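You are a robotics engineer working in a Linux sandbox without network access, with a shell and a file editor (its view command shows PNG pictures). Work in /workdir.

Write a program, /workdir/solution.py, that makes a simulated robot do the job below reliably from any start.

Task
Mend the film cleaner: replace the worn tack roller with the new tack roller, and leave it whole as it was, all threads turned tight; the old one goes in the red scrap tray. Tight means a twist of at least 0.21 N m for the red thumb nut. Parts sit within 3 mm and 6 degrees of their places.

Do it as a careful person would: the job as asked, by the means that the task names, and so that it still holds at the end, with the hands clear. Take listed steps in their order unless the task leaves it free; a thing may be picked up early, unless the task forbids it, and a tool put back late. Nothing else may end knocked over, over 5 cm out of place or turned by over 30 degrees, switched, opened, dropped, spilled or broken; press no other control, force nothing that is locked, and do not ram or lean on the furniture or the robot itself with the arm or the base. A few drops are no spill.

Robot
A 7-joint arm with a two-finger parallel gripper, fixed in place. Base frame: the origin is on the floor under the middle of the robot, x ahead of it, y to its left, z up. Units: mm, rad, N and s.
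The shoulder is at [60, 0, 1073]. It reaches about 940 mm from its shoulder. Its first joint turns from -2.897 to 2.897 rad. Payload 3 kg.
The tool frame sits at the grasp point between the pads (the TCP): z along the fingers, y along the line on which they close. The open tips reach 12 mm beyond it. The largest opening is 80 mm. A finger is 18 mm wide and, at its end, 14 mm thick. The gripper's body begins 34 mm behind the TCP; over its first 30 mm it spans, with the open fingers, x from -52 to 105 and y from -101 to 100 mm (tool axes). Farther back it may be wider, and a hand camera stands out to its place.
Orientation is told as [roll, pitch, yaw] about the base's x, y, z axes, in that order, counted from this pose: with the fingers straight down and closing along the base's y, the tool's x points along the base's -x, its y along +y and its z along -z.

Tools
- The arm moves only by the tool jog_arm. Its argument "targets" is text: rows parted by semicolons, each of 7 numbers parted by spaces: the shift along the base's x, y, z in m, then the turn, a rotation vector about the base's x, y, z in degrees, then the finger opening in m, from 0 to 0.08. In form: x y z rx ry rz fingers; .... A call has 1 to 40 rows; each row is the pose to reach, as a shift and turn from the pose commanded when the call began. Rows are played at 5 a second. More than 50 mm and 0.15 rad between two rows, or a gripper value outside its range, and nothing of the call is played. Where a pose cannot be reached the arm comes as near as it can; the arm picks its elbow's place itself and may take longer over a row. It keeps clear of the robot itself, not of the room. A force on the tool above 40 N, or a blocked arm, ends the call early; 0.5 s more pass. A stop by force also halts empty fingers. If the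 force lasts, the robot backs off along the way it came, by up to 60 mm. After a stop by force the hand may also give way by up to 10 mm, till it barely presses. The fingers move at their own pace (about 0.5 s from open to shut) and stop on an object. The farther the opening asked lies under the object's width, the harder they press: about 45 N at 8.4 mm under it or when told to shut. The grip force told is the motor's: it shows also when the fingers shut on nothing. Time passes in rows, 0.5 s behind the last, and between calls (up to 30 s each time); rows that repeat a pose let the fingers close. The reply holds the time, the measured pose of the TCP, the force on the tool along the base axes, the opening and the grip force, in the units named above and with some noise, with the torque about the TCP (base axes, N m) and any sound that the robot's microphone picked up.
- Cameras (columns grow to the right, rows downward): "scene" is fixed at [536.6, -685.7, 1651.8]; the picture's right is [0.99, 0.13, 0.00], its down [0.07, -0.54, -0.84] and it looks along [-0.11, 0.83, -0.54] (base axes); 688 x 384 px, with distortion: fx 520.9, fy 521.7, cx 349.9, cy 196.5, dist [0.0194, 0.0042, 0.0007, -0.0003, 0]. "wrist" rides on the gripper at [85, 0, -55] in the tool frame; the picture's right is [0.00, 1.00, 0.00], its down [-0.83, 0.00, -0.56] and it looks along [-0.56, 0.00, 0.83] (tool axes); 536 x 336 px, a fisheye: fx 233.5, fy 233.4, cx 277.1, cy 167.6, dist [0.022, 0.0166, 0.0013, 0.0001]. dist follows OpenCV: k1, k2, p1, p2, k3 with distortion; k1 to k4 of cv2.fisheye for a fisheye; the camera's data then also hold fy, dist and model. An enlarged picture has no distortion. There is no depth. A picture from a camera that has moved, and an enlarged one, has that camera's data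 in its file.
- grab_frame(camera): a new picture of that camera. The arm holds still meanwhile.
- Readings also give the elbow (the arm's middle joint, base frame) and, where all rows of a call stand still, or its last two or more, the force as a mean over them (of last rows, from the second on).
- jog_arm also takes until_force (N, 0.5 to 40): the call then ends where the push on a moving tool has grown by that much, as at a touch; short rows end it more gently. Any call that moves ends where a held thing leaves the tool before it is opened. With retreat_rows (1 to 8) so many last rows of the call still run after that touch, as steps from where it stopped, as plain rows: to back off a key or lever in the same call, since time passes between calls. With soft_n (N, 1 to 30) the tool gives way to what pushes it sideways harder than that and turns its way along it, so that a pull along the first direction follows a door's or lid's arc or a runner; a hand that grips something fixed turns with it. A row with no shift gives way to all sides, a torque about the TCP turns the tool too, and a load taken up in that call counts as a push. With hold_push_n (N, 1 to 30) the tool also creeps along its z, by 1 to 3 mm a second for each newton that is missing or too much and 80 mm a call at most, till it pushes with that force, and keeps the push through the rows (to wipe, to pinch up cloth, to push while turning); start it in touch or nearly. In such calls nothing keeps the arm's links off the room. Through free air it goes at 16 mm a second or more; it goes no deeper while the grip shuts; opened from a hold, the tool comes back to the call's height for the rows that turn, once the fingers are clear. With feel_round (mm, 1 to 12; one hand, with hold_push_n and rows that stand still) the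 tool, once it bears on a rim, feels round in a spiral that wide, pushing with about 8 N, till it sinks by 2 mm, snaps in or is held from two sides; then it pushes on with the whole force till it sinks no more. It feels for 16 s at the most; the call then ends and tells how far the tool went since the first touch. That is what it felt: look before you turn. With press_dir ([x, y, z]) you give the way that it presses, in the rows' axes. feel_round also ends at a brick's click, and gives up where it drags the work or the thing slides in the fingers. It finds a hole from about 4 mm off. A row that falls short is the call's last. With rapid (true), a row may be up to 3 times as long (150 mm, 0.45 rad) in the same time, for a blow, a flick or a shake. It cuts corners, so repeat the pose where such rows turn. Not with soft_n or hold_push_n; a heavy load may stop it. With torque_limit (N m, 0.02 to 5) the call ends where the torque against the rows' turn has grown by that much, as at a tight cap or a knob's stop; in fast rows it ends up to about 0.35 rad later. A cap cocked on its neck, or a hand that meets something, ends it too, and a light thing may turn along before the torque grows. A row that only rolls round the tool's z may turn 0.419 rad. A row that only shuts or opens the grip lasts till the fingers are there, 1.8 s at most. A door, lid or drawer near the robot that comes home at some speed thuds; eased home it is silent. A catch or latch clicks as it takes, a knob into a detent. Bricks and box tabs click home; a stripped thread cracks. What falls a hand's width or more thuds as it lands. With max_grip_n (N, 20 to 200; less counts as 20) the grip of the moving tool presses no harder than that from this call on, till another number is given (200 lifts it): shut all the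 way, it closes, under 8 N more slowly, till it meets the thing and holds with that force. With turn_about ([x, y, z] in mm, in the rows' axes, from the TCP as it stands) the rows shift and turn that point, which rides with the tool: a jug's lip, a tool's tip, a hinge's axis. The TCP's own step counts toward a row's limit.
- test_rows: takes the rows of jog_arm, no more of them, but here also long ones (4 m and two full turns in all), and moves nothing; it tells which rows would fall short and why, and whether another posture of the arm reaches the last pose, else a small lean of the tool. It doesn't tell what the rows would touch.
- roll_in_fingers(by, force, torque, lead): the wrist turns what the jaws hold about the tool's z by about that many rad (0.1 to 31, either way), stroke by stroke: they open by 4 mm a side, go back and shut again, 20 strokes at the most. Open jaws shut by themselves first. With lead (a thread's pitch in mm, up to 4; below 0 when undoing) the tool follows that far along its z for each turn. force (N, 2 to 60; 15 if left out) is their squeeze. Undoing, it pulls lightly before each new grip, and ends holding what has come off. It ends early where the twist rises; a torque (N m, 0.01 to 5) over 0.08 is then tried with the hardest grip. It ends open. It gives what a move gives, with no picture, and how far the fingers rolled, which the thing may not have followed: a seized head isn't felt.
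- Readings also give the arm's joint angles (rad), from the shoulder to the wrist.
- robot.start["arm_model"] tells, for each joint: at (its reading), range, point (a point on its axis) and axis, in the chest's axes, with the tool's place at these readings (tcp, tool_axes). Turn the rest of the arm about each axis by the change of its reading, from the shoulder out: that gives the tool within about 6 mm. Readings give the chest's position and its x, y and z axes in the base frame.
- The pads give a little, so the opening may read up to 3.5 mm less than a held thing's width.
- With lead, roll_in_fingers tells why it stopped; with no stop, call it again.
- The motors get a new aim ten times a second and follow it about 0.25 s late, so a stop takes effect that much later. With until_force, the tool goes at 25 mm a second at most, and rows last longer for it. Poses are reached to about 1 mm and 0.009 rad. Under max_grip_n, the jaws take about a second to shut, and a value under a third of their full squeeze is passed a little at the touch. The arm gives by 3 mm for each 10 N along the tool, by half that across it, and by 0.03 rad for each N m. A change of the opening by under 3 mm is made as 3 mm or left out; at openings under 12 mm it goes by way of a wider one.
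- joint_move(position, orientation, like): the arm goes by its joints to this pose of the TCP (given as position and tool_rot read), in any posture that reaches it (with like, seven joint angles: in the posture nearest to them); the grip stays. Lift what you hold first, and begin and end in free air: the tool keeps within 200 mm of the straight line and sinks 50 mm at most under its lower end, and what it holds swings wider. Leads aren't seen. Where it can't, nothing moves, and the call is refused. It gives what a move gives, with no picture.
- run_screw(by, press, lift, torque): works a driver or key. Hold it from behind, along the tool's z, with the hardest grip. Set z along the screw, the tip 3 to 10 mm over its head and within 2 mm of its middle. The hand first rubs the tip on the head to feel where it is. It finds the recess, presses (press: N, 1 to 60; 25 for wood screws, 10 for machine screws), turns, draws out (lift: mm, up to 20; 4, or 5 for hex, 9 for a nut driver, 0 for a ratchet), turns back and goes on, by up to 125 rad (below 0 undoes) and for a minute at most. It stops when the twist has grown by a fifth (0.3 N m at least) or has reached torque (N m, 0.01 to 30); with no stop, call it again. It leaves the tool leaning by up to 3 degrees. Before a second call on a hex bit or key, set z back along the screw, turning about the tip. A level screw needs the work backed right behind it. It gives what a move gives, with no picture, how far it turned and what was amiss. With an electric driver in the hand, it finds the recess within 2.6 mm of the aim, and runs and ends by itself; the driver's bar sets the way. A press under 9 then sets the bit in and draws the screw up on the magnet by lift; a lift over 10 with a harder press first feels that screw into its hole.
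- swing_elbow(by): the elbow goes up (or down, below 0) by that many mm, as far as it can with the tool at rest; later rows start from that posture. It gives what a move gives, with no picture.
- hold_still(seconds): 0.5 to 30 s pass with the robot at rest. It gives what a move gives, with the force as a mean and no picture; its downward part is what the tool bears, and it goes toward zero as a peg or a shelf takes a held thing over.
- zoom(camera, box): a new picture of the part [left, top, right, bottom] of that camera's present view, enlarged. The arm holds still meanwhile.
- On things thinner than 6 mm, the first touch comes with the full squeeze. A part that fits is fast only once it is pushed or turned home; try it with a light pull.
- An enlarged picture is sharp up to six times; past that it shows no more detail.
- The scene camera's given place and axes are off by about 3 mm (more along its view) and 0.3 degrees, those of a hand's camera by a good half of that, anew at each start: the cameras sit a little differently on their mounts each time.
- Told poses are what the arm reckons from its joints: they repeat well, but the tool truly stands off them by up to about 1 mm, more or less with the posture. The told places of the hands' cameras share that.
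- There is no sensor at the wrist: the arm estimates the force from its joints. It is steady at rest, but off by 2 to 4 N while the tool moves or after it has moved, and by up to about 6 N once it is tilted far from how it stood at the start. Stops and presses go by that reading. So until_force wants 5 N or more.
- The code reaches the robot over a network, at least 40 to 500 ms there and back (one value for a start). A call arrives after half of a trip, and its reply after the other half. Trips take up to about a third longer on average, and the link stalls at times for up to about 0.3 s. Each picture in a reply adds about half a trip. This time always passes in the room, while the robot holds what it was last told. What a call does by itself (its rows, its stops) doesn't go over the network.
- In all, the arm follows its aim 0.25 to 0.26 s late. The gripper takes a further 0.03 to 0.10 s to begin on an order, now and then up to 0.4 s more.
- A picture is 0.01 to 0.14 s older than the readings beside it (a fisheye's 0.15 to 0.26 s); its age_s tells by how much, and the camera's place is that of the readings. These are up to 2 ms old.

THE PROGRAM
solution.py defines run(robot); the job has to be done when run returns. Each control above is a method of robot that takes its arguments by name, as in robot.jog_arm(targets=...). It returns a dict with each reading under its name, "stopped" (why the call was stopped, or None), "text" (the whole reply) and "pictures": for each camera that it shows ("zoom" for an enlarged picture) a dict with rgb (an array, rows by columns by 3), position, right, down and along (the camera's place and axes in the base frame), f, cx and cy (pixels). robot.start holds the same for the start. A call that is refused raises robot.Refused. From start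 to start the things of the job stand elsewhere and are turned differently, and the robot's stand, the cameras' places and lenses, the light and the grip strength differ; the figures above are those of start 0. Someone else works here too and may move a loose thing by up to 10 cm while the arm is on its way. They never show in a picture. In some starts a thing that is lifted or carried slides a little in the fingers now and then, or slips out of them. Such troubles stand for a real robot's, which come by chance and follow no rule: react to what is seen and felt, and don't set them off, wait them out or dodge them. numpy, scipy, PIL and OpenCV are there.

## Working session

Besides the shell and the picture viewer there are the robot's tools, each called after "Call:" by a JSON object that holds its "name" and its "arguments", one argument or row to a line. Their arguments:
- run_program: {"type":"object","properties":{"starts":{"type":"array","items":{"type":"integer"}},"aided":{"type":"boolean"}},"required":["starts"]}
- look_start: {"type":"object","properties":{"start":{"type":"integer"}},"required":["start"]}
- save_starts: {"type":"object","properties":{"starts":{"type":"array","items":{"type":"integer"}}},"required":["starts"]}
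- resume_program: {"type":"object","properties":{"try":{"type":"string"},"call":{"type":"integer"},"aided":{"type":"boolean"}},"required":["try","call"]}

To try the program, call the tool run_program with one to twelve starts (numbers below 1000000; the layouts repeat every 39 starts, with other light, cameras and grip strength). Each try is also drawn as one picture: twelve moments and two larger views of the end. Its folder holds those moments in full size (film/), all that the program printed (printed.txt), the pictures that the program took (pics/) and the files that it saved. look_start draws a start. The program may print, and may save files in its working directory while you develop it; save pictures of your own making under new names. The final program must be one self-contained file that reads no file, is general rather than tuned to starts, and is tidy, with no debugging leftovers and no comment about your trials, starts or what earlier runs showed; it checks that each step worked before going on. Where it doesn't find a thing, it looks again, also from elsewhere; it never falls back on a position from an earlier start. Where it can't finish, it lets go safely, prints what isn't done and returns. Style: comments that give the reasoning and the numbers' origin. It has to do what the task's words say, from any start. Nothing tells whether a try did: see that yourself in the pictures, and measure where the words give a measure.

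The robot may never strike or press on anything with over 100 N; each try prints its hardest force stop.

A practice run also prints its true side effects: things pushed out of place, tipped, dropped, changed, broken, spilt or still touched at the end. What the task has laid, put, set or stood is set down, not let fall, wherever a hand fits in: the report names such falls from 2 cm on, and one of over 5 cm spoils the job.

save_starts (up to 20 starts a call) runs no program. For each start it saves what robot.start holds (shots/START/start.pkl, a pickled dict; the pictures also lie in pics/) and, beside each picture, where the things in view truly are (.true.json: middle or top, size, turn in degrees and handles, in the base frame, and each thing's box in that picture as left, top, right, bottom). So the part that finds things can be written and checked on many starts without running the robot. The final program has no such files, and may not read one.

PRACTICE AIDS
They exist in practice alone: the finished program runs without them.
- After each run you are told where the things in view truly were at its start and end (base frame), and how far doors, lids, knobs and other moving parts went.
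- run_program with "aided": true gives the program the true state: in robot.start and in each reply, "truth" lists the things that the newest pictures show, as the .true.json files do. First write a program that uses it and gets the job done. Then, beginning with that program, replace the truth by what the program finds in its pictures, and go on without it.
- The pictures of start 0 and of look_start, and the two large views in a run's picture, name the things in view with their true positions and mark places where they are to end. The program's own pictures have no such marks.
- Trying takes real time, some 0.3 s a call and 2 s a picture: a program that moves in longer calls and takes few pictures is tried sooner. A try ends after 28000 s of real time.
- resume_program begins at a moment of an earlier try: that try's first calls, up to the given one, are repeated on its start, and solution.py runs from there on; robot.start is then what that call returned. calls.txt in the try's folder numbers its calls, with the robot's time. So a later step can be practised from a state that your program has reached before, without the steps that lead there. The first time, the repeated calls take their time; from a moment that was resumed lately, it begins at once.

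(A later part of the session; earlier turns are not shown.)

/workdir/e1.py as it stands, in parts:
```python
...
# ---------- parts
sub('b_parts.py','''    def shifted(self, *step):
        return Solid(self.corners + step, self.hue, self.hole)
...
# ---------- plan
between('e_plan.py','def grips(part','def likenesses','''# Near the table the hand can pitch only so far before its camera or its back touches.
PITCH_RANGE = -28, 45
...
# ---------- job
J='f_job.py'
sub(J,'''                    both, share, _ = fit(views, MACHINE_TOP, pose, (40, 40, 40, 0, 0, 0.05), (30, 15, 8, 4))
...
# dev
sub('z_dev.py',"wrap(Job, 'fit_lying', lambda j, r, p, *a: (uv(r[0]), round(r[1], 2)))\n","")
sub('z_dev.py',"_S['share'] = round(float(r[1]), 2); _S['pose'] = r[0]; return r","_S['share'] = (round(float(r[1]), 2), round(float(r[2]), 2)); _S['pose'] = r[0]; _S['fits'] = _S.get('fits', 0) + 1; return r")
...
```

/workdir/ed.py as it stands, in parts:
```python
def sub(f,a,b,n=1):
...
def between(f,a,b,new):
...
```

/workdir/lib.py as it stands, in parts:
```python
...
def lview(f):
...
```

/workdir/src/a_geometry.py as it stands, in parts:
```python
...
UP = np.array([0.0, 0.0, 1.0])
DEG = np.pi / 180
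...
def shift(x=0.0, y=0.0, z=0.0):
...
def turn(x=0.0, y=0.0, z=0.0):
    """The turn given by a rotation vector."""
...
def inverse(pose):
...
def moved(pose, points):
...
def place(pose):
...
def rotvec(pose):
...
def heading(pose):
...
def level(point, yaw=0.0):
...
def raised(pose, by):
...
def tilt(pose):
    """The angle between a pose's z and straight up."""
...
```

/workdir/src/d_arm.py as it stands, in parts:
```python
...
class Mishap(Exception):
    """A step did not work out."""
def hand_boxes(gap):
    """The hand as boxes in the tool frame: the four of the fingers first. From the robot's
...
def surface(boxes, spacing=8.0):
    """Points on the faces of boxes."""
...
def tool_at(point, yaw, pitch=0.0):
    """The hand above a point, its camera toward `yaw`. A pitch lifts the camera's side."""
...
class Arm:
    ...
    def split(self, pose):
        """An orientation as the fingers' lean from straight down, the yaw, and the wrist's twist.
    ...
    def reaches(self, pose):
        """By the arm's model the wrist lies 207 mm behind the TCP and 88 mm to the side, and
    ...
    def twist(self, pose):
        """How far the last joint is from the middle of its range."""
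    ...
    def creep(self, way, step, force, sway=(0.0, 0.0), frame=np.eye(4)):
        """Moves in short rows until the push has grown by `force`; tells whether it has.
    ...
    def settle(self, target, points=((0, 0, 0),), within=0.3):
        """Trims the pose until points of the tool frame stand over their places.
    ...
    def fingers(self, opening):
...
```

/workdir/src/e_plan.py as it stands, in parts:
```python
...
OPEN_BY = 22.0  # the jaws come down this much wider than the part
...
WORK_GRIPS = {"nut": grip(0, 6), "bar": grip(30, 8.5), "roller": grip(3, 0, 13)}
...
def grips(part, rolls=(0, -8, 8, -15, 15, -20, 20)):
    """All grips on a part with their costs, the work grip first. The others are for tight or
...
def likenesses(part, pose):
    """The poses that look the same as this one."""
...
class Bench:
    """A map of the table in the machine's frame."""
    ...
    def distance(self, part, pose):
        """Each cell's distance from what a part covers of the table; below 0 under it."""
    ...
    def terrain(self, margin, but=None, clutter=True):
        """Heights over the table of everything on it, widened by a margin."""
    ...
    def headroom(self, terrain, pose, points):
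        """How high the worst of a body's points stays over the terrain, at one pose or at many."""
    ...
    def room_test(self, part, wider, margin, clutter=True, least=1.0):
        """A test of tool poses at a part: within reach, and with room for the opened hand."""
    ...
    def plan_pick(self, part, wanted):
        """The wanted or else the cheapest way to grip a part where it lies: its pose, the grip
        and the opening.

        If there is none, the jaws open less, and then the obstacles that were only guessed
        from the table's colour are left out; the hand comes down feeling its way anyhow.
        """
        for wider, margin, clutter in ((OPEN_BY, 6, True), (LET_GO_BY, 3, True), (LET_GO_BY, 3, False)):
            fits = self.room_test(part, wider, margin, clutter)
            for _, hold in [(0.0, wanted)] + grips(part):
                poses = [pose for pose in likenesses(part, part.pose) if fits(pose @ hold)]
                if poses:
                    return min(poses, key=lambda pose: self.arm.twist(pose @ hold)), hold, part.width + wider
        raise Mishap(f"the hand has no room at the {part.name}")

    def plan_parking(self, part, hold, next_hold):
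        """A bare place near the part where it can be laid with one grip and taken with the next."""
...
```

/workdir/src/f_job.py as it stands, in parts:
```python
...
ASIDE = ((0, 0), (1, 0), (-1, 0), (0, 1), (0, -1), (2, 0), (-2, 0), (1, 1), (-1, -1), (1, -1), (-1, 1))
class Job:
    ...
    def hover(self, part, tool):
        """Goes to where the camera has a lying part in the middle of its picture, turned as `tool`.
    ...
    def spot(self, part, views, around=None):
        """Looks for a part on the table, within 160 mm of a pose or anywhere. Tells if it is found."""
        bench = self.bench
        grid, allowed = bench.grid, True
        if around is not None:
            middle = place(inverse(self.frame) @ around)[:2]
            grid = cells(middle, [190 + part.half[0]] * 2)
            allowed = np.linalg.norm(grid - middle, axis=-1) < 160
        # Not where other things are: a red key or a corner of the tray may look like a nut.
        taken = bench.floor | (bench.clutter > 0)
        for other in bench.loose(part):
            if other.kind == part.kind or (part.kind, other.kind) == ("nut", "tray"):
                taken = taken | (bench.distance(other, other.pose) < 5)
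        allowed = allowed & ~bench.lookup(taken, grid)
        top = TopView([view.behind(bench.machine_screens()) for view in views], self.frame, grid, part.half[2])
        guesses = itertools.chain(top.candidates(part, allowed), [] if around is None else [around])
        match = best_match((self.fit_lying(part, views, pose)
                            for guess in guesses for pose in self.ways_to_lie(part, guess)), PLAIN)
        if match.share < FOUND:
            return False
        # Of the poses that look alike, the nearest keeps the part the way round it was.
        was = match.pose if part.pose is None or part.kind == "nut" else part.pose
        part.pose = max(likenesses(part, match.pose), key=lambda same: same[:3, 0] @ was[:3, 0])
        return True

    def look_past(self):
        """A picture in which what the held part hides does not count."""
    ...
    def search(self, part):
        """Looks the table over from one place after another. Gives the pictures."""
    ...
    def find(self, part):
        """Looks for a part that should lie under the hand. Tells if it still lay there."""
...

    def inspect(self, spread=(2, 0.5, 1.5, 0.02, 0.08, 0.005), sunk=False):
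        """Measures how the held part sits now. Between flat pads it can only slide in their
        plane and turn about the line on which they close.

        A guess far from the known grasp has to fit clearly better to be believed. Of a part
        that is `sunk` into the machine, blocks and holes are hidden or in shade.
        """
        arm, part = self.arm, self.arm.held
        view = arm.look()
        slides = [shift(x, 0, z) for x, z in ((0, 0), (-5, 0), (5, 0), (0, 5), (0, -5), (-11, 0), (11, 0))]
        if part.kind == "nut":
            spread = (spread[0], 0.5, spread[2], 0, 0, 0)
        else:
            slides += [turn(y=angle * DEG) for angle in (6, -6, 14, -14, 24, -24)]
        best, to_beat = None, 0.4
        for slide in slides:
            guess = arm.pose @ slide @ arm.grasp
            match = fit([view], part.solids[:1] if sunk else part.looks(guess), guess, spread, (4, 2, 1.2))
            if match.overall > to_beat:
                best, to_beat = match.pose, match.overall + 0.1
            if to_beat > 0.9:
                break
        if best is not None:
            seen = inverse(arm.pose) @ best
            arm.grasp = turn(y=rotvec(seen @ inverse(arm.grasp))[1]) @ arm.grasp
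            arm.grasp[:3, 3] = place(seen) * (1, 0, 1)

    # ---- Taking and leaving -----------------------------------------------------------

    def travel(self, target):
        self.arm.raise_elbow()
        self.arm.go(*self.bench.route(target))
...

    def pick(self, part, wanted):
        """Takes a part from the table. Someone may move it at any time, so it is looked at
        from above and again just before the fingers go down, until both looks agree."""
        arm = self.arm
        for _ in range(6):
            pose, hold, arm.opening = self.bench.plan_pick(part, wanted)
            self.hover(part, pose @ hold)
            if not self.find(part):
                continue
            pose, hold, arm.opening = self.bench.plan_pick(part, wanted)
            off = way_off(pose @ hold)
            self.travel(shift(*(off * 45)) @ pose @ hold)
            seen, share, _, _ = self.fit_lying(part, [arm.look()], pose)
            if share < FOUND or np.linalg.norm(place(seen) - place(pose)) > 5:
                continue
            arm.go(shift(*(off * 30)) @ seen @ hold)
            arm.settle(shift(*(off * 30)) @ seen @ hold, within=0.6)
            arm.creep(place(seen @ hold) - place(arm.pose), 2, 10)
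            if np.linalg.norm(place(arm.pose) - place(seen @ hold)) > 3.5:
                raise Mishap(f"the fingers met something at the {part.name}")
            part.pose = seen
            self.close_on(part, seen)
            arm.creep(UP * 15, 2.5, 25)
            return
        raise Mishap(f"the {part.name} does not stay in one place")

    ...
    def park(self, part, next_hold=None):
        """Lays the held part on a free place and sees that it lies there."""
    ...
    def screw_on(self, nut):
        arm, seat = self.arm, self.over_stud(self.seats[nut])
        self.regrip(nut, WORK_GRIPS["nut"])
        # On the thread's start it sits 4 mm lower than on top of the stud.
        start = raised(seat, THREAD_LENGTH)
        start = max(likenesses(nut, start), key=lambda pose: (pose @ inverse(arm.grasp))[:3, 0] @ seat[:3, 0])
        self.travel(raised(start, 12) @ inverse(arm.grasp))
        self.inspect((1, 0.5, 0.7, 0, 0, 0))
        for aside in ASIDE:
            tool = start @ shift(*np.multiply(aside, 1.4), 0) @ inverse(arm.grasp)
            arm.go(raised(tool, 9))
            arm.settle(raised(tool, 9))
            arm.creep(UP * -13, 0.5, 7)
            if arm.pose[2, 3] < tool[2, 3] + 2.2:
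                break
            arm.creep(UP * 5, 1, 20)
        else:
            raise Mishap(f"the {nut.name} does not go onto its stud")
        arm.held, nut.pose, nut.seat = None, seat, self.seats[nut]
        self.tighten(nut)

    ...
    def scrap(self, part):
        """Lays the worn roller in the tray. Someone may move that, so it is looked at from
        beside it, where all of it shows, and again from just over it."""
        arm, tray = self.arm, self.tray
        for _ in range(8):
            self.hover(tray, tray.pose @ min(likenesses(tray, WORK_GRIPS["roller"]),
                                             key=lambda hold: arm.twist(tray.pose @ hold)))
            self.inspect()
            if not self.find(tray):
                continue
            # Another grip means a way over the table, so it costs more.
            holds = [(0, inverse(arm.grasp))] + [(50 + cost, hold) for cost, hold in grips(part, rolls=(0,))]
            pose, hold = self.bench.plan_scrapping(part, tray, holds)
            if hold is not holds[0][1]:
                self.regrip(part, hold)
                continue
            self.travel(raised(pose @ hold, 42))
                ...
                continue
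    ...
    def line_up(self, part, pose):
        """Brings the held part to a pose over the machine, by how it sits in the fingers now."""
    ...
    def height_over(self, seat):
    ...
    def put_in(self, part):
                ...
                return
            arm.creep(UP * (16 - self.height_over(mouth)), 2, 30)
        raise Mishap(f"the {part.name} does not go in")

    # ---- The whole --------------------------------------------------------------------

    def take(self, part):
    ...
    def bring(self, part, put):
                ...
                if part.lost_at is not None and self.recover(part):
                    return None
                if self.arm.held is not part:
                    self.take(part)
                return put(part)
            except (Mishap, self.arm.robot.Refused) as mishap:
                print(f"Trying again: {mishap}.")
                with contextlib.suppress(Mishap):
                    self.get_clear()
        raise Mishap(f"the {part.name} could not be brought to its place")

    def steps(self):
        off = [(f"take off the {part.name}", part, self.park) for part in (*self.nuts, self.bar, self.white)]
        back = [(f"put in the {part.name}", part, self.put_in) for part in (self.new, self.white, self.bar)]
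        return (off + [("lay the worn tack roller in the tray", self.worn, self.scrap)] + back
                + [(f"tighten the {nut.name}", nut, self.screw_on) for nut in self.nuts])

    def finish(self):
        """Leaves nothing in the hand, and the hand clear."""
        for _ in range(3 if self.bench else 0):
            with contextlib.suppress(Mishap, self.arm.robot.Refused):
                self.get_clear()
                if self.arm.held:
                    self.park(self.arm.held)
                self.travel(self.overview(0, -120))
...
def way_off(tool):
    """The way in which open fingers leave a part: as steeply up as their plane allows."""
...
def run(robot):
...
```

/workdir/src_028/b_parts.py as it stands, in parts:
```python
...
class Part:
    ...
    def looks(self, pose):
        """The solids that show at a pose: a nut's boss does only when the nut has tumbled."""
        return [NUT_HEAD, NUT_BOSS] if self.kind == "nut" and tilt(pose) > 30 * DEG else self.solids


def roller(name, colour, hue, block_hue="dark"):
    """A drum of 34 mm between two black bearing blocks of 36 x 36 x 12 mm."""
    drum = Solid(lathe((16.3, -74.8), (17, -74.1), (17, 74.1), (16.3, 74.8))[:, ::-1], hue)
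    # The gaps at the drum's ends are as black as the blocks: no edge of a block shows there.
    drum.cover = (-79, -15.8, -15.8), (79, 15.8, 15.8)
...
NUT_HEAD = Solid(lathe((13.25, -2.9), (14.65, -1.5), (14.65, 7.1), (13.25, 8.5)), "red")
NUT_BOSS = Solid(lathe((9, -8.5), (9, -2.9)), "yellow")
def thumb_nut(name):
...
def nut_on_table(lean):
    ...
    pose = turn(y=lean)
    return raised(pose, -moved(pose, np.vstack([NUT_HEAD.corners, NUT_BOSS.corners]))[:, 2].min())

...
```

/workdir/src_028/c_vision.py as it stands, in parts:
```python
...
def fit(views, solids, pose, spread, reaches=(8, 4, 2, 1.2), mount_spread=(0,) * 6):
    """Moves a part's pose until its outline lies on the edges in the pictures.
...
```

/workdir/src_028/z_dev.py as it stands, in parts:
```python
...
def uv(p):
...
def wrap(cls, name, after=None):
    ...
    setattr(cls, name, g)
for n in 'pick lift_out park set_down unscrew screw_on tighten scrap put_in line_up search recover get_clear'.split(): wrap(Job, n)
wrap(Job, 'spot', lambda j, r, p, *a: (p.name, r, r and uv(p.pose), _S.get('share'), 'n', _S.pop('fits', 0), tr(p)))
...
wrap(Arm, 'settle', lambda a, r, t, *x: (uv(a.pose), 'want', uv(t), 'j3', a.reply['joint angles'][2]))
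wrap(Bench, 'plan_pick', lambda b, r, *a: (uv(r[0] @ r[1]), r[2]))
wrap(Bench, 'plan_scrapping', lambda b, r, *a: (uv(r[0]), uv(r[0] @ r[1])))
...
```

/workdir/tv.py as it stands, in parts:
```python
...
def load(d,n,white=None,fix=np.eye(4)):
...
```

```bash
cd /workdir; cat lib.py; sed -n 1,40p o2.py; sed -n 128,139p runs/031_start207/log.txt | cut -c1-200; grep -n "spot" runs/031_start207/log.txt | cut -c1-170; awk '/===== new/{f=1} f' runs/031_start212/log.txt | grep "inspect\|slide_in\|park\|pick\|=====" | sed -n '125,175p' | sed 's/hold.*tool//' | cut -c1-170 | tail -32
```

```text
import glob,pickle,sys,os,re
exec(''.join(open(f).read() for f in sorted(glob.glob('/workdir/src/[a-f]_*.py'))))
np.set_printoptions(precision=2, suppress=True, linewidth=200)
def lview(f):
    d=pickle.load(open(f,'rb')); return View(d['picture'],d['pose'],d['screens']),d
def lstate(run,i=0):
    return pickle.load(open(sorted(glob.glob(run+'/state*.pkl'))[i],'rb'))
def toimg(a):  # grid[u,v] -> picture with v up
    return np.ascontiguousarray(np.swapaxes(a,0,1)[::-1])
def draw(v,solids,pose,s=2,crop=None,col=(0,255,0),im=None):
    if im is None: im=cv2.resize(v.picture['rgb'],None,fx=s,fy=s,interpolation=cv2.INTER_CUBIC)
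    eye=moved(inverse(pose),place(v.pose))
    for so in solids:
        for q in v.project(moved(pose,outline(so,eye)[0])):
            if q[0]>=0: cv2.circle(im,tuple(np.round(((q+.5)*s-.5)*16).astype(int)),12,col,-1,cv2.LINE_AA,4)
    return im if crop is None else im[crop[1]*s:crop[3]*s,crop[0]*s:crop[2]*s]
def sheet(ims,cols,out='pics/v.png',w=None):
    if w: ims=[cv2.resize(i,(w,int(w*i.shape[0]/i.shape[1])),interpolation=cv2.INTER_AREA) for i in ims]
    h=max(i.shape[0] for i in ims); w=max(i.shape[1] for i in ims); W=np.zeros((h*((len(ims)+cols-1)//cols),w*cols,3),np.uint8)
    for k,i in enumerate(ims): W[h*(k//cols):h*(k//cols)+i.shape[0],w*(k%cols):w*(k%cols)+i.shape[1]]=i
    cv2.imwrite(out,W[...,::-1])
def shares(views,solids,pose,reach=1.2):
    out=[]
    for v in views:
        row=[]
        for n,pts,nor,pix in find_edges(v,solids,pose,reach):
            m=np.sum(moved(inverse(v.pose)@pose,pts)*nor,axis=1)/np.hypot(0.2,0.35*pix)
            row.append('%d/%d/%d'%((np.abs(m)<3).sum(),len(m),n))
        out.append(row)
    return out
def drawe(v,solids,pose,reach,s=4,crop=None):
    im=draw(v,solids,pose,s,col=(0,255,255))
    for n,pts,nor,pix in find_edges(v,solids,pose,reach):
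        c=moved(inverse(v.pose)@pose,pts); c=c-nor*np.sum(c*nor,axis=1)[:,None]
        for q in v.project(moved(v.pose,c)):
            if q[0]>=0: cv2.circle(im,tuple(np.round(((q+.5)*s-.5)*16).astype(int)),24,(255,0,255),-1,cv2.LINE_AA,4)
    if crop is None:
        q=v.project(moved(pose,np.vstack([x.corners for x in solids]))); q=q[q[:,0]>=0]
        crop=[max(int(a),0) for a in (*(q.min(0)-12),*(q.max(0)+12))]
    return im[crop[1]*s:crop[3]*s,crop[0]*s:crop[2]*s]
from o1 import *
rng=np.random.default_rng(1)
for k in map(int,sys.argv[1:]):
    out=[]
    for t in range(7):
        j=world(k); a,b=j.arm,j.bench; p=j.worn; a.held=p; a.grasp=inverse(WORK_GRIPS['roller']); p.seat=None
        d=np.zeros(2)
        while t:
            d=rng.uniform(-100,100,2); q=shift(*d)@j.tray.pose; u=moved(inverse(j.frame)@q,surface([(-j.tray.half,j.tray.half)],20))
            if np.hypot(*d)<100 and b.lookup(b.terrain(0,j.tray),u).max()<13: j.tray.pose=q; break
        t0=time.time(); holds=[(0,inverse(a.grasp))]+[(50+c,h) for c,h in grips(p,(0,))]
        try:
            pose,h=b.plan_scrapping(p,j.tray,holds); r=inverse(j.tray.pose)@pose
            out.append('%s r%.0f z%.0f'%('-' if h is holds[0][1] else 'x%.0fp%.0f'%(h[0,3],pitch_of(h)/DEG),np.arcsin(r[2,1])/DEG,moved(r,surface([(-p.half,p.half)],300))[:,2].min()+11))
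        except Mishap: out.append('FAIL%.0f/%.1fs'%(np.linalg.norm((place(j.tray.pose)-a.shoulder)[:2]),time.time()-t0))
    print(k,'%.0f'%np.linalg.norm((place(world(k).tray.pose)-a.shoulder)[:2]),' | '.join(out),flush=True)
  892.6 #238   settle (3.4 0.1 135.2|r0.1 p-12.8 y-0.0) want (3.5 -0.0 135.6|r-0.1 p-12.8 y0.0) j3 0.361
  900.5 #241   inspect (-1.1 0.3 126.6|r0.2 p0.2 y0.0) (0.98, 0.98) n 1 hold [ 4.6 -0.  -1. ] tool (3.5 0.3 125.6|r0.1 p-12.8 y-0.0) ['T(-0 0 126 y0 t0)']
  908.9 #244   inspect (-1.4 0.1 116.9|r0.2 p0.3 y0.0) (0.98, 0.98) n 1 hold [ 4.6 -0.  -1. ] tool (3.2 0.1 115.9|r0.1 p-12.8 y-0.0) ['T(-0 0 116 y0 t0)']
  917.2 #247   inspect (-1.0 -0.1 107.2|r0.2 p0.3 y0.0) (0.98, 0.98) n 1 hold [ 4.6 -0.  -1.1] tool (3.6 -0.1 106.1|r0.1 p-12.8 y-0.0) ['T(-0 0 106 y0 t0)']
  925.1 #251   inspect (-1.4 0.1 97.6|r0.1 p0.3 y-0.0) (0.96, 0.96) n 1 hold [ 4.6 -0.  -1.1] tool (3.2 0.1 96.5|r0.0 p-12.8 y-0.0) ['T(-0 0 97 y0 t0)']
  925.1 #251  slide_in True
  930.4 #253   route 3 182 (0.0 -25.0 165.0|r0.0 p0.0 y-90.0)
  937.7 #256  seated white adhesive roll True (-0.2 -0.3 96.8|r-0.0 p-0.1 y0.0) (1.0, 1.0) ['T(-0 0 97 y0 t0)']
  937.7 #256 ===== bridge bar
  937.7 #256 pick bridge bar (86.3 -658.9 -731.6|r0.0 p0.0 y45.0)
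  937.7 #256   !! plan_pick the hand has no room at the bridge bar
  937.7 #256  !! pick the hand has no room at the bridge bar
2:   69.5 #37 spot scrap tray True (290.6 27.2 14.7|r-0.0 p0.6 y0.4) (0.98, 0.98) n 8 ['T(290 30 15 y0 t0)']
3:   69.5 #37 spot new tack roller True (-302.8 66.5 17.1|r0.0 p0.0 y54.7) (0.88, 0.89) n 1 ['T(-303 67 18 y55 t0)']
19:  317.0 #64  spot left thumb nut True (-239.8 -59.4 8.3|r0.0 p0.0 y44.3) (1.0, 1.0) n 3 ['T(-240 -59 9 y20 t0)', 'T(112 0 137 y0 t0)']
35:  543.3 #86  spot right thumb nut True (209.9 -119.8 8.4|r0.0 p0.0 y45.9) (1.0, 1.0) n 3 ['T(-240 -59 9 y20 t0)', 'T(209 -120 9 y45 t0)']
48:  592.6 #113  spot bridge bar True (1.2 -179.1 5.2|r0.0 p0.0 y-0.4) (1.0, 1.0) n 1 ['T(-0 -180 6 y0 t0)']
61:  638.7 #133  spot white adhesive roll True (-299.4 -180.3 17.7|r0.0 p0.0 y-0.0) (0.79, 0.92) n 40 ['T(-300 -181 18 y0 t0)']
71:  680.3 #148  spot scrap tray True (290.7 29.5 15.0|r-0.5 p-0.4 y-0.2) (0.92, 0.92) n 1 ['T(290 30 15 y0 t0)']
77:  708.2 #159   spot scrap tray True (289.5 30.2 14.4|r0.2 p0.5 y-0.1) (1.0, 1.0) n 2 ['T(291 31 15 y0 t0)']
83:  727.9 #163  spot new tack roller True (-303.4 68.3 17.5|r0.0 p0.0 y54.8) (0.85, 0.95) n 2 ['T(-303 67 18 y55 t0)']
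96:  761.9 #180    spot new tack roller True (-404.1 -89.5 17.1|r0.0 p0.0 y-0.1) (0.85, 0.96) n 1 ['T(-405 -89 18 y0 t0)']
100:  765.9 #183    spot new tack roller True (-404.2 -89.4 17.0|r0.0 p0.0 y-0.1) (0.84, 0.93) n 1 ['T(-405 -89 18 y0 t0)']
119:  855.6 #220  spot white adhesive roll True (-299.7 -180.1 17.9|r0.0 p0.0 y-0.1) (0.79, 0.94) n 51 ['T(-300 -181 18 y0 t0)']
 1750.9 #783   inspect (-0.3 -0.7 129.2|r0.2 p1.4 y-0.1) (1.0, 1.0) n 1  (3.0 -0.7 125.1|r0.0 p-15.5 y-0.1) ['T(0 -0 128 y-0 t11)']
 1757.3 #786   inspect (-0.8 -1.1 128.8|r0.6 p1.5 y-0.0) (0.98, 0.98) n 1  (2.5 -1.1 124.6|r0.4 p-15.4 y-0.1) ['T(-0 -1 127 y-0 t12)']
 1757.3 #786  slide_in False
 1763.6 #790   inspect (0.7 0.8 152.8|r-0.4 p-2.0 y-0.1) (0.65, 0.81) n 1  (4.1 0.8 148.8|r-0.6 p-16.9 y0.0) ['T(2 1 152 y-0 t11)']
 1779.4 #800   inspect (0.1 -1.2 128.8|r0.0 p1.5 y-0.0) (1.0, 1.0) n 1  (3.4 -1.2 124.6|r-0.2 p-15.3 y0.0) ['T(1 -1 127 y-0 t11)']
 1786.2 #803   inspect (-0.4 -1.5 128.3|r0.5 p1.4 y0.0) (1.0, 1.0) n 1  (2.9 -1.5 124.1|r0.3 p-15.3 y-0.1) ['T(0 -2 127 y-0 t12)']
 1786.2 #803  slide_in False
 1792.6 #807   inspect (-1.4 -0.0 152.8|r0.0 p-0.4 y-0.0) (0.38, 0.72) n 13  (1.7 -0.0 148.7|r-0.2 p-16.7 y0.0) ['T(-0 0 152 y-0 t11)']
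 1803.7 #812   inspect (-1.2 -0.5 129.1|r0.2 p1.2 y0.2) (0.98, 0.98) n 1  (2.2 -0.4 125.0|r0.0 p-15.7 y0.2) ['T(0 -0 128 y-0 t12)']
 1810.2 #815   inspect (-1.7 -1.2 128.3|r0.8 p1.2 y0.1) (0.98, 0.98) n 1  (1.6 -1.2 124.2|r0.6 p-15.8 y-0.1) ['T(-0 -1 127 y-0 t12)']
 1810.2 #815  slide_in False
 1816.7 #819   inspect (0.1 0.7 152.8|r-0.2 p-2.0 y0.2) (0.33, 0.55) n 13  (3.4 0.7 148.8|r-0.4 p-17.0 y0.3) ['T(0 1 152 y-0 t11)']
 1827.8 #824   inspect (-0.6 -0.5 129.5|r0.0 p1.4 y0.1) (1.0, 1.0) n 1  (2.6 -0.5 125.3|r-0.2 p-15.1 y0.2) ['T(0 -0 128 y-0 t11)']
 1834.5 #827   inspect (-1.4 -1.3 128.4|r0.6 p1.3 y0.2) (0.95, 0.95) n 1  (1.8 -1.2 124.2|r0.4 p-15.1 y0.0) ['T(-0 -1 128 y-0 t12)']
 1834.5 #827  slide_in False
 1841.0 #831   inspect (-0.7 -1.4 152.9|r0.1 p-1.6 y0.2) (0.71, 0.83) n 9  (2.6 -1.4 148.8|r-0.2 p-16.3 y0.2) ['T(-0 -1 152 y-0 t12)']
 1854.1 #838   inspect (-0.8 -1.0 128.7|r0.3 p1.5 y-0.1) (1.0, 1.0) n 1  (2.4 -1.0 124.4|r0.1 p-14.9 y-0.1) ['T(-0 -1 128 y-0 t12)']
 1860.8 #841   inspect (-0.1 -1.7 127.7|r0.6 p1.6 y-0.1) (0.98, 0.98) n 1  (3.1 -1.7 123.4|r0.4 p-14.9 y-0.2) ['T(0 -2 127 y-0 t12)']
 1860.8 #841  slide_in False
 1867.2 #845   inspect (1.1 -0.1 152.5|r0.2 p-0.3 y-0.1) (0.35, 0.71) n 13  (4.2 -0.1 148.3|r0.0 p-16.3 y-0.1) ['T(2 -0 152 y-0 t12)']
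 1886.7 #858   inspect (1.9 0.1 129.8|r0.2 p1.1 y0.2) (1.0, 1.0) n 1  (5.1 0.1 125.5|r0.0 p-15.7 y0.2) ['T(2 0 129 y-0 t12)']
 1893.2 #861   inspect (1.3 -0.5 129.2|r0.9 p1.1 y0.2) (0.98, 0.98) n 1  (4.6 -0.4 124.8|r0.7 p-15.9 y0.0) ['T(2 0 128 y-0 t12)']
 1893.2 #861  slide_in False
 1899.6 #865   inspect (-1.9 0.4 152.2|r-0.1 p-1.8 y0.1) (0.36, 0.61) n 13  (1.4 0.4 147.9|r-0.3 p-17.0 y0.2) ['T(-0 0 151 y-0 t12)']
 1910.6 #870   inspect (-2.4 -1.3 128.4|r-0.1 p1.4 y-0.2) (0.98, 0.98) n 1  (0.9 -1.4 124.1|r-0.3 p-15.3 y-0.1) ['T(-2 -1 127 y-0 t11)']
 1917.4 #873   inspect (-2.1 -1.3 128.0|r0.6 p1.5 y-0.1) (0.98, 0.98) n 1  (1.2 -1.3 123.7|r0.4 p-15.3 y-0.2) ['T(-1 -2 127 y-0 t12)']
 1917.4 #873  slide_in False
 1924.0 #877   inspect (0.5 0.9 152.8|r-0.1 p-1.8 y-0.2) (0.35, 0.69) n 13  (3.9 0.8 148.5|r-0.3 p-16.7 y-0.1) ['T(2 1 152 y-0 t12)']
 1936.1 #883   inspect (0.8 0.5 130.3|r0.1 p1.5 y-0.3) (1.0, 1.0) n 1  (4.1 0.5 126.0|r-0.1 p-15.1 y-0.2) ['T(2 1 129 y-0 t12)']
 1942.8 #886   inspect (-0.2 0.6 130.2|r0.8 p1.7 y-0.2) (0.95, 0.95) n 1  (3.1 0.6 125.7|r0.6 p-15.1 y-0.4) ['T(0 1 129 y-0 t13)']
 1942.8 #886  slide_in False
 1949.1 #890   inspect (-1.2 -1.2 152.2|r-0.1 p-0.4 y-0.2) (0.35, 0.66) n 13  (2.1 -1.2 148.1|r-0.3 p-16.6 y-0.1) ['T(-0 -1 151 y-0 t12)']
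```

```bash
cd /workdir; sed -n 1,30p o1.py | cut -c1-220; cat >> lib.py <<'E'
class FakeRobot:
    class Refused(Exception): pass
    def __init__(s,k): s.start=pickle.load(open(f'/workdir/shots/{k%39}/start.pkl','rb'))
def fromstate(run,n):
    d=pickle.load(open(f'{run}/state{n:04d}.pkl','rb')); j=Job(FakeRobot(int(run.split('start')[-1])))
    j.frame = d['frame']; a = j.arm; a.mount = d['mount']; a.opening = d['opening']; a.grasp = d['grasp']; a.shoulder = d['shoulder']
    for p, (pose, seat, lost, s) in zip(j.parts, d['parts']):
        p.pose, p.seat, p.lost_at = pose, seat, lost
        if s is not None: j.seats[p] = s
        if p.name == d['held']: a.held = p
    j.bench = Bench(a, j.frame, j.parts); vars(j.bench).update(d['bench']); return j
E
cat > /tmp/a.py <<'E'
from lib import *
j=fromstate('runs/031_start207',256); b,a=j.bench,j.arm; p=j.bar
for wider,margin,cl in ((22,6,True),(10,3,True),(10,3,False)):
    T=b.terrain(margin,p,cl); hand=surface(hand_boxes(p.width+wider))
    for pose in likenesses(p,p.pose):
        t=pose@WORK_GRIPS['bar']; print(wider,a.reaches(t),'%.0f'%(a.twist(t)/DEG),'%.2f'%b.headroom(T,t,hand), place(inverse(j.frame)@t))
E
PYTHONPATH=. python /tmp/a.py
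```

```text
# offline planning over all layouts
from lib import *
import json,time
class R:
    def __init__(s,st): s.start=st
S=[lstate(r) for r in glob.glob('runs/021_start*')]
def world(k):
    st=pickle.load(open(f'shots/{k}/start.pkl','rb')); job=Job(R(st))
    T=sum((json.load(open(f))['things'] for f in glob.glob(f'shots/{k}/pics/*.true.json')),[])
    g=lambda n:[t for t in T if t['name'].startswith(n)][0]
    bar=g('yellow'); F=level((*bar['centre'][:2],740),bar['yaw']*DEG)
    if F[:3,1]@(place(F)-job.arm.shoulder)<0: F=F@turn(z=np.pi)
    job.frame=F
    places = {job.nuts[0]: (-STUD, 0, NUT_SEAT), job.nuts[1]: (STUD, 0, NUT_SEAT), job.bar: (0, 0, BAR_SEAT), job.white: (0, 0, ROLL_SEAT), job.worn: (0, 0, TACK_SEAT)}
    for part, point in places.items(): part.pose = part.seat = job.seats[part] = F @ shift(*point)
    job.seats[job.new]=job.seats[job.worn]
    t=g('new'); job.new.pose=level(t['centre'],t['yaw']*DEG)
    t=g('red scrap'); job.tray.pose=level((*(t.get('top') or t['centre'])[:2],(t['top'][2]+11) if 'top' in t else t['centre'][2]),t['yaw']*DEG)
    b=job.bench=Bench(job.arm,F,job.parts); u,v=b.grid[...,0],b.grid[...,1]
    s=S[k%len(S)]
    b.clutter=s['bench']['clutter']*((v>150)&(u>-260)|(u>435)|(u<-590)); b.clutter[(b.terrain(20,clutter=False)>0)&(b.clutter<60)]=0
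    b.open_table=(v>-258)&(u>-595)&(b.clutter==0)&(b.terrain(12,clutter=False)==0)&((v<150)|(u<-260))
    return job
def uv(j,p):
    m=inverse(j.frame)@p
    if m[2,2]<0: m=m@FINGERS_DOWN@turn(z=np.pi); return '[%.0f %.0f r%.0f p%.0f y%.0f]'%(*place(m)[:2],*Rotation.from_matrix(m[:3,:3]).as_euler('xyz',degrees=True))
    return '(%.0f %.0f y%.0f)'%(*place(m)[:2],heading(m)/DEG)
def sim(k):
    j=world(k); a,b=j.arm,j.bench; out=[]
    def travel(t):Traceback (most recent call last):
  File "/tmp/a.py", line 1, in <module>
    from lib import *
  File "/workdir/lib.py", line 2, in <module>
    exec(''.join(open(f).read() for f in sorted(glob.glob('/workdir/src/[a-f]_*.py'))))
    ~~~~^^^^^^^^^^^^^^^^^^^^^^^^^^^^^^^^^^^^^^^^^^^^^^^^^^^^^^^^^^^^^^^^^^^^^^^^^^^^^^^
  File "<string>", line 16, in <module>
ModuleNotFoundError: No module named 'cv2'
```

```bash
cd /workdir; cp /tmp/a.py a.py; python a.py
```

```text
22 True 35 0.67 [  31.16 -179.37   13.67]
22 True 152 0.67 [ -28.84 -178.91   13.67]
10 True 35 0.67 [  31.16 -179.37   13.67]
10 True 152 0.67 [ -28.84 -178.91   13.67]
10 True 35 0.67 [  31.16 -179.37   13.67]
10 True 152 0.67 [ -28.84 -178.91   13.67]
```

```bash
cd /workdir; cat > m15.py <<'E'
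import glob,re,sys,numpy as np
n=0
for d in sorted(glob.glob('runs/02[1369]_*')+glob.glob('runs/03*_*')):
    try: L=open(d+'/log.txt').read().split('\n')
    except: continue
    n+=1; last={}; step=''
    for l in L:
        if '=====' in l: step=l.split('===== ')[1]
        m=re.search(r'(close_on|set_down) (\w+)',l)
        if 'close_on' in l: last.pop(m.group(2),None)
        m=re.search(r'spot (\w+) .*True \((\S+) (\S+) \S+\|.* y(\S+)\)',l)
        if m:
            p=np.array([float(m.group(k)) for k in (2,3,4)]); q=last.get(m.group(1))
            if q is not None and np.hypot(*(p-q)[:2])>15: print(d[5:],m.group(1),q.round(),p.round(),'%.0f'%np.hypot(*(p-q)[:2]),'in step',step)
            last[m.group(1)]=p
print(n)
E
python m15.py; cat > m16.py <<'E'
# roll of a held roller: measured against truth tilt
from lib import *
for run in sys.argv[1:]:
    out=[]; prev=''
    for l in open(run+'/log.txt'):
        m=re.search(r'#(\d+) +inspect \((\S+) (\S+) (\S+)\|r(\S+) .*t(\d+)\)',l)
        if not m: continue
        f=f"{run}/v{int(m.group(1)):04d}.pkl"; v,d=lview(f)
        if 'roll' not in d['held'] or abs(float(m.group(2)))>10 or float(m.group(4))<145: continue
        p={'n':roller('', 'blue','blue'),'w':roller('','white','any')}[d['held'][0]]
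        g=d['tool']@d['grasp']; r=fit([v],p.solids,g,(2,.5,1.5,.02,.08,.005),(4,2,1.2))
        r2=fit([v],p.solids,r.pose,(2,.5,1.5,.1,.08,.005),(4,2,1.2))
        e=lambda q: np.arcsin((inverse(d['frame'])@q)[2,1])/DEG
        out.append('%s:%s/%.1f/%.1f(%.2f)'%(d['held'][0],m.group(6),e(r.pose),e(r2.pose),r2.overall))
    print(run[5:],' '.join(out[:3]+out[3::5]))
E
python m16.py runs/031_* runs/030_start1[2-5]*
```

```text
023_start0 scrap [292.  28.   0.] [320.  29.   0.] 28 in step worn tack roller
023_start0 scrap [320.  29.   0.] [295.  29.   0.] 25 in step worn tack roller
023_start27 scrap [213.  -4.  87.] [205.  31.  90.] 36 in step worn tack roller
023_start47 white [ 284. -120.   -0.] [ 238. -103.   -1.] 49 in step white adhesive roll
026_start31 new [-450. -119.  -91.] [-513. -142.  -90.] 67 in step new tack roller
026_start52 new [-288. -128.    5.] [-361.  -79.    5.] 88 in step new tack roller
029_start123 white [ -46. -194.   -0.] [  -0. -135.   -0.] 75 in step white adhesive roll
029_start136 white [-299. -194.   -0.] [-347. -216.   -0.] 53 in step white adhesive roll
030_start126 new [-405.  -30.   -0.] [-464.  -17.   -1.] 61 in step new tack roller
030_start132 new [-247.  -20.  136.] [-292.   63.  137.] 95 in step new tack roller
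030_start137 new [-419.  -88.    1.] [-344. -121.    1.] 82 in step new tack roller
030_start138 white [ -30. -164.    0.] [ -90. -214.    0.] 78 in step white adhesive roll
030_start152 left [-196. -135.   45.] [-120. -126.   46.] 76 in step left thumb nut
030_start17 new [-233.  114.   16.] [-306.  139.   16.] 77 in step new tack roller
031_start208 new [-286. -127.    5.] [-209. -130.    5.] 77 in step new tack roller
031_start209 bridge [ -15. -180.    0.] [ -47. -133.    3.] 56 in step bridge bar
64
031_start201 w:0/0.4/0.3(0.89) w:0/-0.1/-0.1(0.97) n:0/-0.2/-0.3(0.96) w:0/0.0/-0.1(0.91)
031_start202 w:0/0.3/0.5(0.86) w:0/0.5/0.8(0.97) n:0/0.3/0.4(1.00) w:0/0.0/0.2(0.94)
031_start203 w:0/0.1/-0.0(0.84) w:1/0.3/0.6(0.91) n:0/0.3/0.2(0.92) w:0/0.1/0.2(0.86)
031_start204 w:0/0.2/0.4(0.93) w:0/0.2/0.4(0.92) n:0/-0.0/-0.2(0.95) w:0/0.2/0.1(0.93)
031_start205 w:0/0.5/0.9(0.97) w:0/0.2/0.3(0.92) n:0/0.5/0.5(0.88) w:0/0.5/0.6(0.91)
031_start206 w:0/0.4/0.8(0.88) w:1/0.3/0.5(0.91) n:0/0.3/0.4(0.94) w:0/0.2/0.3(0.90)
031_start207 w:0/0.1/0.2(0.87) w:2/0.3/0.4(0.92) n:0/0.0/0.1(0.95) w:0/0.4/0.5(0.93)
031_start208 w:0/1.0/2.2(0.92) w:0/0.2/0.4(0.95) n:0/0.2/0.2(0.99) w:0/0.4/0.4(0.90)
031_start209 w:0/0.4/0.8(0.85) w:0/0.0/0.1(0.86) n:0/-0.0/-0.2(0.96) w:0/0.4/0.5(0.93)
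031_start210 w:0/0.5/1.1(0.86) w:0/0.1/0.2(0.93) n:0/-0.1/-0.2(0.92) w:0/0.1/0.4(0.96)
031_start211 w:0/0.4/0.7(0.92) w:0/0.1/0.2(0.95) n:0/-0.0/0.1(0.96) w:0/0.4/0.7(0.85)
031_start212 w:0/0.4/0.6(0.92) w:1/0.1/0.4(0.92) n:4/2.4/4.1(0.95) n:6/2.9/5.9(0.95) n:8/2.8/7.3(0.96) n:9/2.4/8.5(0.95) n:9/2.0/9.5(0.94) n:10/1.8/10.1(0.95) n:11/2.8/10.7(0.95) n:11/2.5/11.2(0.97) n:11/2.2/11.5(0.94) n:12/1.3/11.9(0.99) n:12/2.3/12.6(0.99) n:13/1.2/13.2(0.99)
030_start126 w:0/0.0/-0.0(0.94) w:1/0.2/0.5(0.88) n:180/0.1/0.3(0.92) w:0/0.1/0.1(0.85)
030_start127 w:0/0.0/0.4(0.93) w:0/0.3/0.2(0.93) n:0/0.3/0.3(0.93) w:0/0.1/0.4(0.86)
030_start129 w:0/0.1/0.3(0.89) w:0/0.5/0.8(0.91) n:0/0.6/0.6(0.96) w:0/-0.2/-0.2(0.87)
030_start132 w:0/0.4/0.7(0.96) w:1/-0.0/0.1(0.94) n:3/0.0/-0.1(0.98) w:0/0.7/0.8(0.93)
030_start137 w:0/0.2/0.5(0.91) w:0/0.1/0.1(0.96) n:0/0.1/-0.1(0.89) w:0/0.1/0.2(0.89)
030_start138 w:0/0.3/0.5(0.92) w:0/0.2/0.5(0.96) n:0/-0.1/-0.1(0.95) w:0/0.2/0.2(0.92)
030_start146 w:0/0.5/0.8(0.93) w:0/0.3/0.4(0.94) n:0/0.4/0.5(0.97) w:0/-0.0/-0.2(0.84)
030_start150 w:0/0.2/0.5(0.97) w:3/0.2/0.3(0.97) n:0/0.3/0.4(1.00) w:3/-0.3/-0.6(0.96)
030_start151 w:0/0.3/0.4(0.85) w:1/0.4/0.6(0.96) n:0/0.2/0.4(1.00) w:1/0.5/0.6(0.96)
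030_start152 w:0/0.2/0.4(0.87) w:0/0.3/0.6(0.95) n:0/-0.0/-0.0(0.92) w:0/0.2/0.3(0.89)
```

```bash
cd /workdir; for s in 201 202 203 206 208 210; do echo $s $(grep -h "seated .* thumb nut True\|EXP start" runs/031_start$s/log.txt | sed -E 's/.*(seated \w+).*\[(.*)\]/\1 \2/; s/.*EXP start (\S+) (\S+) (\S+).*/EXP \1 \2 gap \3/' | sed -E "s/'T\([^y]*y/y/g; s/ t0\)'//g"); done; grep -h "EXP on" runs/031_start20[18]/log.txt | cut -c1-330
python - <<'E'
from ed import *
# A: nominal height for planning
sub('f_job.py','''        part.pose = max(likenesses(part, match.pose), key=lambda same: same[:3, 0] @ was[:3, 0])
''','''        part.pose = max(likenesses(part, match.pose), key=lambda same: same[:3, 0] @ was[:3, 0])
        if part is not self.tray:  # the table's height is known better than one picture tells it
            part.pose = raised(part.pose, self.frame[2, 3] - part.bottom(part.pose))
''')
sub('b_parts.py','''        return [NUT_HEAD, NUT_BOSS] if self.kind == "nut" and tilt(pose) > 30 * DEG else self.solids
''','''        return [NUT_HEAD, NUT_BOSS] if self.kind == "nut" and tilt(pose) > 30 * DEG else self.solids

    def bottom(self, pose):
        """The height of its lowest point at a pose."""
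        solids = [NUT_HEAD, NUT_BOSS] if self.kind == "nut" else self.solids
        return min(moved(pose, solid.corners)[:, 2].min() for solid in solids)
''')
sub('b_parts.py','''    return raised(pose, -moved(pose, np.vstack([NUT_HEAD.corners, NUT_BOSS.corners]))[:, 2].min())''','''    return raised(pose, -thumb_nut("").bottom(pose))''')
# B: roll about the axis
between('f_job.py','    def inspect(self,','        arm, part = self.arm, self.arm.held','''    def inspect(self, spread=(2, 0.5, 1.5, 0.02, 0.08, 0.005), sunk=False):
        """Measures how the held part sits now. Between flat pads it can only slide in their
        plane and turn about the line on which they close; a roller can also spin.

        A guess far from the known grasp has to fit clearly better to be believed. Of a part
        that is `sunk` into the machine, blocks and holes are hidden or in shade.
        """
''')
sub('f_job.py','''        best, to_beat = None, 0.4
''','''        spins = part.kind == "roller" and not sunk
        spread = np.add(spread, (0, 0, 0, 0.08 * spins, 0, 0))
        best, to_beat = None, 0.4
''')
sub('f_job.py','''            arm.grasp[:3, 3] = place(seen) * (1, 0, 1)
''','''            arm.grasp[:3, 3] = place(seen) * (1, 0, 1)
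            # Square blocks jam in the slots from about 3 degrees on; the fit is good to 1.
            spin = rotvec(inverse(arm.grasp) @ seen)[0]
            if spins and abs(spin) > 1.5 * DEG:
                arm.grasp = arm.grasp @ turn(x=spin)
''')
sub('f_job.py','''        for aside in ASIDE:
            self.line_up(part, mouth @ shift(*np.multiply(aside, 0.7), 0))
''','''        for tries, aside in enumerate(ASIDE, 1):
            self.line_up(part, mouth @ shift(*np.multiply(aside, 0.7), 0))
''')
sub('f_job.py','''            arm.creep(UP * (16 - self.height_over(mouth)), 2, 30)
''','''            arm.creep(UP * (16 - self.height_over(mouth)), 2, 30)
            if tries % 3 == 0:  # the table squares up a part that sits askew in the fingers
                self.park(part)
                self.pick(part, WORK_GRIPS[part.kind])
''')
# C: drag
sub('e_plan.py','''        raise Mishap(f"the hand has no room at the {part.name}")

    def plan_parking''','''        return None

    def plan_drag(self, part):
        """How to slide a part to where it can be gripped: the shut fingers' first pose and the way.

        They hook behind it with their tips 2.5 mm over the table. Where there is no gap for
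        that, they press on its top: 3 mm too deep gives 10 N.
        """
        terrain, hand = self.terrain(3, part), surface(hand_boxes(0))
        fits, flat = self.room_test(part, OPEN_BY, 6), level(place(part.pose), heading(part.pose))
        contacts = [(-part.half[1] - 11, 14.5 - part.half[2]), (0, part.half[2] + 9)]
        ways = itertools.product(contacts, (20, 35, 50, 70, 90), likenesses(part, flat))
        for (y, z), far, pose in ways:
            tool, way = pose @ tool_at((0, y, z), 90 * DEG), shift(*(pose[:3, 1] * far))
            under = self.distance(part, way @ pose) < 5
            if (self.arm.reaches(tool) and self.arm.twist(tool) < 150 * DEG
                    and self.headroom(terrain, np.array([tool, way @ tool]), hand).min() > 1
                    and not np.any(terrain[under]) and not np.any(self.floor[under])
                    and any(fits(way @ same @ hold) for same in likenesses(part, part.pose) for _, hold in grips(part))):
                return tool, way
        raise Mishap(f"the hand has no room at the {part.name}")

    def plan_parking''')
sub('e_plan.py','''        and the opening.

        If there is none, the jaws open less,''','''        and the opening; or None.

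        If room is short, the jaws open less,''')
between('f_job.py','''            pose, hold, arm.opening = self.bench.plan_pick(part, wanted)
            self.hover(''','            off = way_off(pose @ hold)','''            plan = self.bench.plan_pick(part, wanted)
            self.hover(part, plan[0] @ plan[1] if plan else arm.pose)
            if not self.find(part):
                continue
            plan = self.bench.plan_pick(part, wanted)
            if plan is None:
                self.drag(part)
                continue
            pose, hold, arm.opening = plan
''')
sub('f_job.py','''    def pick(self, part, wanted):''','''    def drag(self, part):
        """Slides a part away from what leaves the hand no room to grip it."""
        arm = self.arm
        tool, way = self.bench.plan_drag(part)
        arm.opening = 0.0
        self.travel(raised(tool, 55))
        arm.settle(raised(tool, 55), within=0.6)
        arm.creep(place(tool) - place(arm.pose), 2, 15)
        if arm.pose[2, 3] > tool[2, 3] + 6:
            raise Mishap(f"the fingers met something at the {part.name}")
        arm.creep(place(way), 2, 25)
        arm.creep(UP * 55, 5, 20)
        arm.fingers(80)
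        part.pose = way @ part.pose

    def pick(self, part, wanted):''')
sub('f_job.py','''        for _ in range(6):
            plan = ''','''        for _ in range(8):
            plan = ''')
sub('z_dev.py',"wrap(Bench, 'plan_pick', lambda b, r, *a: (uv(r[0] @ r[1]), r[2]))","wrap(Bench, 'plan_pick', lambda b, r, *a: (uv(r[0] @ r[1]), r[2]) if r else (r,)); wrap(Bench, 'plan_drag', lambda b, r, *a: (uv(r[0]), place(r[1])))")
sub('z_dev.py',"'pick lift_out","'drag pick lift_out")
E
cat > o3.py <<'E'
# offline: parts moved at random; can they be picked or dragged?
from lib import *
import time,collections
rng=np.random.default_rng(int(sys.argv[1])); C=collections.Counter(); gap=float(sys.argv[2])
for run in sys.argv[3:]:
    ns=sorted(int(f[-8:-4]) for f in glob.glob(run+'/state*.pkl'))
    for step,name in ((5,'new'),(6,'white'),(7,'bar'),(8,'nut')):
        if len(ns)<=step: continue
        for t in range(6):
            j=fromstate(run,ns[step]); b=j.bench; p=j.nuts[0] if name=='nut' else getattr(j,name)
            p.pose=raised(p.pose,j.frame[2,3]-p.bottom(p.pose)); T=b.terrain(0,p)
            for _ in range(200):
                a=rng.uniform(0,7); q=shift(*(rng.uniform(45,100)*np.array([np.cos(a),np.sin(a),0])))@p.pose@turn(z=rng.normal()*.04)
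                D=b.distance(p,q)
                if not T[D<gap].any() and not b.floor[D<0].any(): break
            else: continue
            p.pose=q; r=b.plan_pick(p,WORK_GRIPS[p.kind])
            if r: C[name,'pick']+=1; continue
            m=inverse(j.frame)@q; t0=time.time()
            try: tool,way=b.plan_drag(p); k='hook' if tool[2,3]-j.frame[2,3]<16 else 'press'
            except Mishap: k='FAIL'
            C[name,k]+=1
            if k=='FAIL' or time.time()-t0>5: print(run[5:],name,place(m)[:2].round(),round(heading(m)/DEG),k,'%.1fs'%(time.time()-t0),'dist %.0f'%np.linalg.norm((place(q)-j.arm.shoulder)[:2]),flush=True)
print(sorted(C.items()))
E
(timeout 550 python o3.py 1 10 runs/029_* > o3a.txt 2>&1 &  timeout 550 python o3.py 2 10 runs/026_* > o3b.txt 2>&1 & timeout 550 python o3.py 3 10 runs/031_* > o3c.txt 2>&1; wait); cat o3?.txt
```

```text
201 seated left y-30, y45 seated right y-30, y20 EXP -75.0 -75.0 gap 29.2 EXP -25.0 -25.0 gap 28.9
202 seated left y185, y45 seated right y185, y18 EXP 140.0 140.0 gap 28.8 EXP -27.0 -27.0 gap 28.5
203 seated left y-3, y64 seated right y-3, y42 EXP -48.0 -48.0 gap 28.6 EXP -3.0 -3.0 gap 28.5
206 seated left y33, y99 seated right y33, y72 EXP -12.0 -12.0 gap 29.1 EXP 27.0 27.0 gap 29.1
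208 seated left y3, y45 seated right y5, y48 EXP -40.0 -40.0 gap 28.9 EXP 3.0 3.0 gap 28.9
210 seated left y-4, y45 seated right y-4, y14 EXP -49.0 -49.0 gap 29.2 EXP -31.0 -31.0 gap 29.2
 1509.5 #425 EXP on 0:0.16 0:0.09 0:0.00 0:0.19 0:0.09 0:0.17 -1:0.15 -2:0.14 -3:0.32 -5:0.39 -6:0.45 -8:0.40 -9:0.44 -11:0.38 -12:0.24 -13:0.43 -13:0.56 -13:0.39 -14:0.28 -14:0.15 -14:0.40 -14:0.13 -14:0.29 -14:0.20 -14:0.30 -14:0.13 -14:0.01 -14:-0.04 -14:0.31 -15:0.40
 1621.4 #560 EXP on 0:0.04 0:0.21 0:0.15 -1:0.44 -1:0.39 -1:0.48 -2:0.53 -2:0.25 -3:0.15 -3:0.52 -3:0.31 -3:0.40 -3:0.24 -3:0.20 -3:0.18 -3:0.15 -3:-0.08 -3:0.19 -3:0.11 -4:0.23 -4:0.21 -4:0.47 -5:0.36 -5:0.53 -5:0.51 -5:0.21 -6:0.32 -6:0.38 -6:0.35 -6:0.01
 1486.5 #464 EXP on 0:0.05 0:0.29 0:0.09 0:0.07 0:0.44 -1:0.40 -3:0.08 -4:0.19 -5:0.53 -7:0.50 -9:0.46 -10:0.76 -12:0.59 -12:0.75 -13:0.66 -13:0.44 -13:0.41 -13:0.22 -13:0.20 -14:0.20 -14:0.18 -14:0.22 -14:0.11 -14:0.27 -14:0.14 -14:0.20 -14:0.34 -14:0.57 -14:0.60 -15:0.43
 1581.2 #609 EXP on 0:0.17 0:0.16 0:0.30 0:0.31 -1:0.36 -1:0.31 -2:0.38 -2:0.72 -2:0.44 -2:0.22 -3:0.40 -3:0.33 -3:0.23 -3:0.24 -3:0.26 -3:0.22 -3:0.11 -3:-0.14 -3:0.08 -3:0.32 -3:0.37 -4:0.63 -4:0.62 -4:0.33 -5:0.38 -5:0.46 -5:0.19 -5:0.28 -5:0.35 -6:0.22
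[(('bar', 'hook'), 1), (('bar', 'pick'), 71), (('new', 'pick'), 66), (('nut', 'pick'), 72), (('white', 'pick'), 67), (('white', 'press'), 5)]
026_start7 new [-346.  164.] 52 FAIL 0.6s dist 922
026_start7 new [-412.  139.] 62 FAIL 0.8s dist 926
026_start7 new [-369.  127.] 49 FAIL 0.9s dist 898
[(('bar', 'hook'), 3), (('bar', 'pick'), 64), (('bar', 'press'), 5), (('new', 'FAIL'), 3), (('new', 'pick'), 69), (('nut', 'pick'), 72), (('white', 'pick'), 72)]
031_start202 new [-424.  152.] 61 FAIL 0.6s dist 944
031_start202 new [-414.  167.] 57 FAIL 0.6s dist 953
031_start202 new [-336.  142.] 55 FAIL 0.7s dist 897
031_start206 bar [-469.  -35.] -90 FAIL 0.4s dist 878
031_start207 new [-348.  149.] 57 FAIL 0.7s dist 909
031_start211 bar [-333.   35.] 44 FAIL 0.4s dist 825
031_start211 bar [-348.    2.] 44 FAIL 0.5s dist 810
031_start211 bar [-421.  -81.] 44 FAIL 0.7s dist 807
031_start211 bar [-386.   -4.] 44 FAIL 0.6s dist 833
[(('bar', 'FAIL'), 5), (('bar', 'hook'), 7), (('bar', 'pick'), 55), (('bar', 'press'), 5), (('new', 'FAIL'), 4), (('new', 'pick'), 68), (('nut', 'pick'), 60), (('white', 'pick'), 71), (('white', 'press'), 1)]
```

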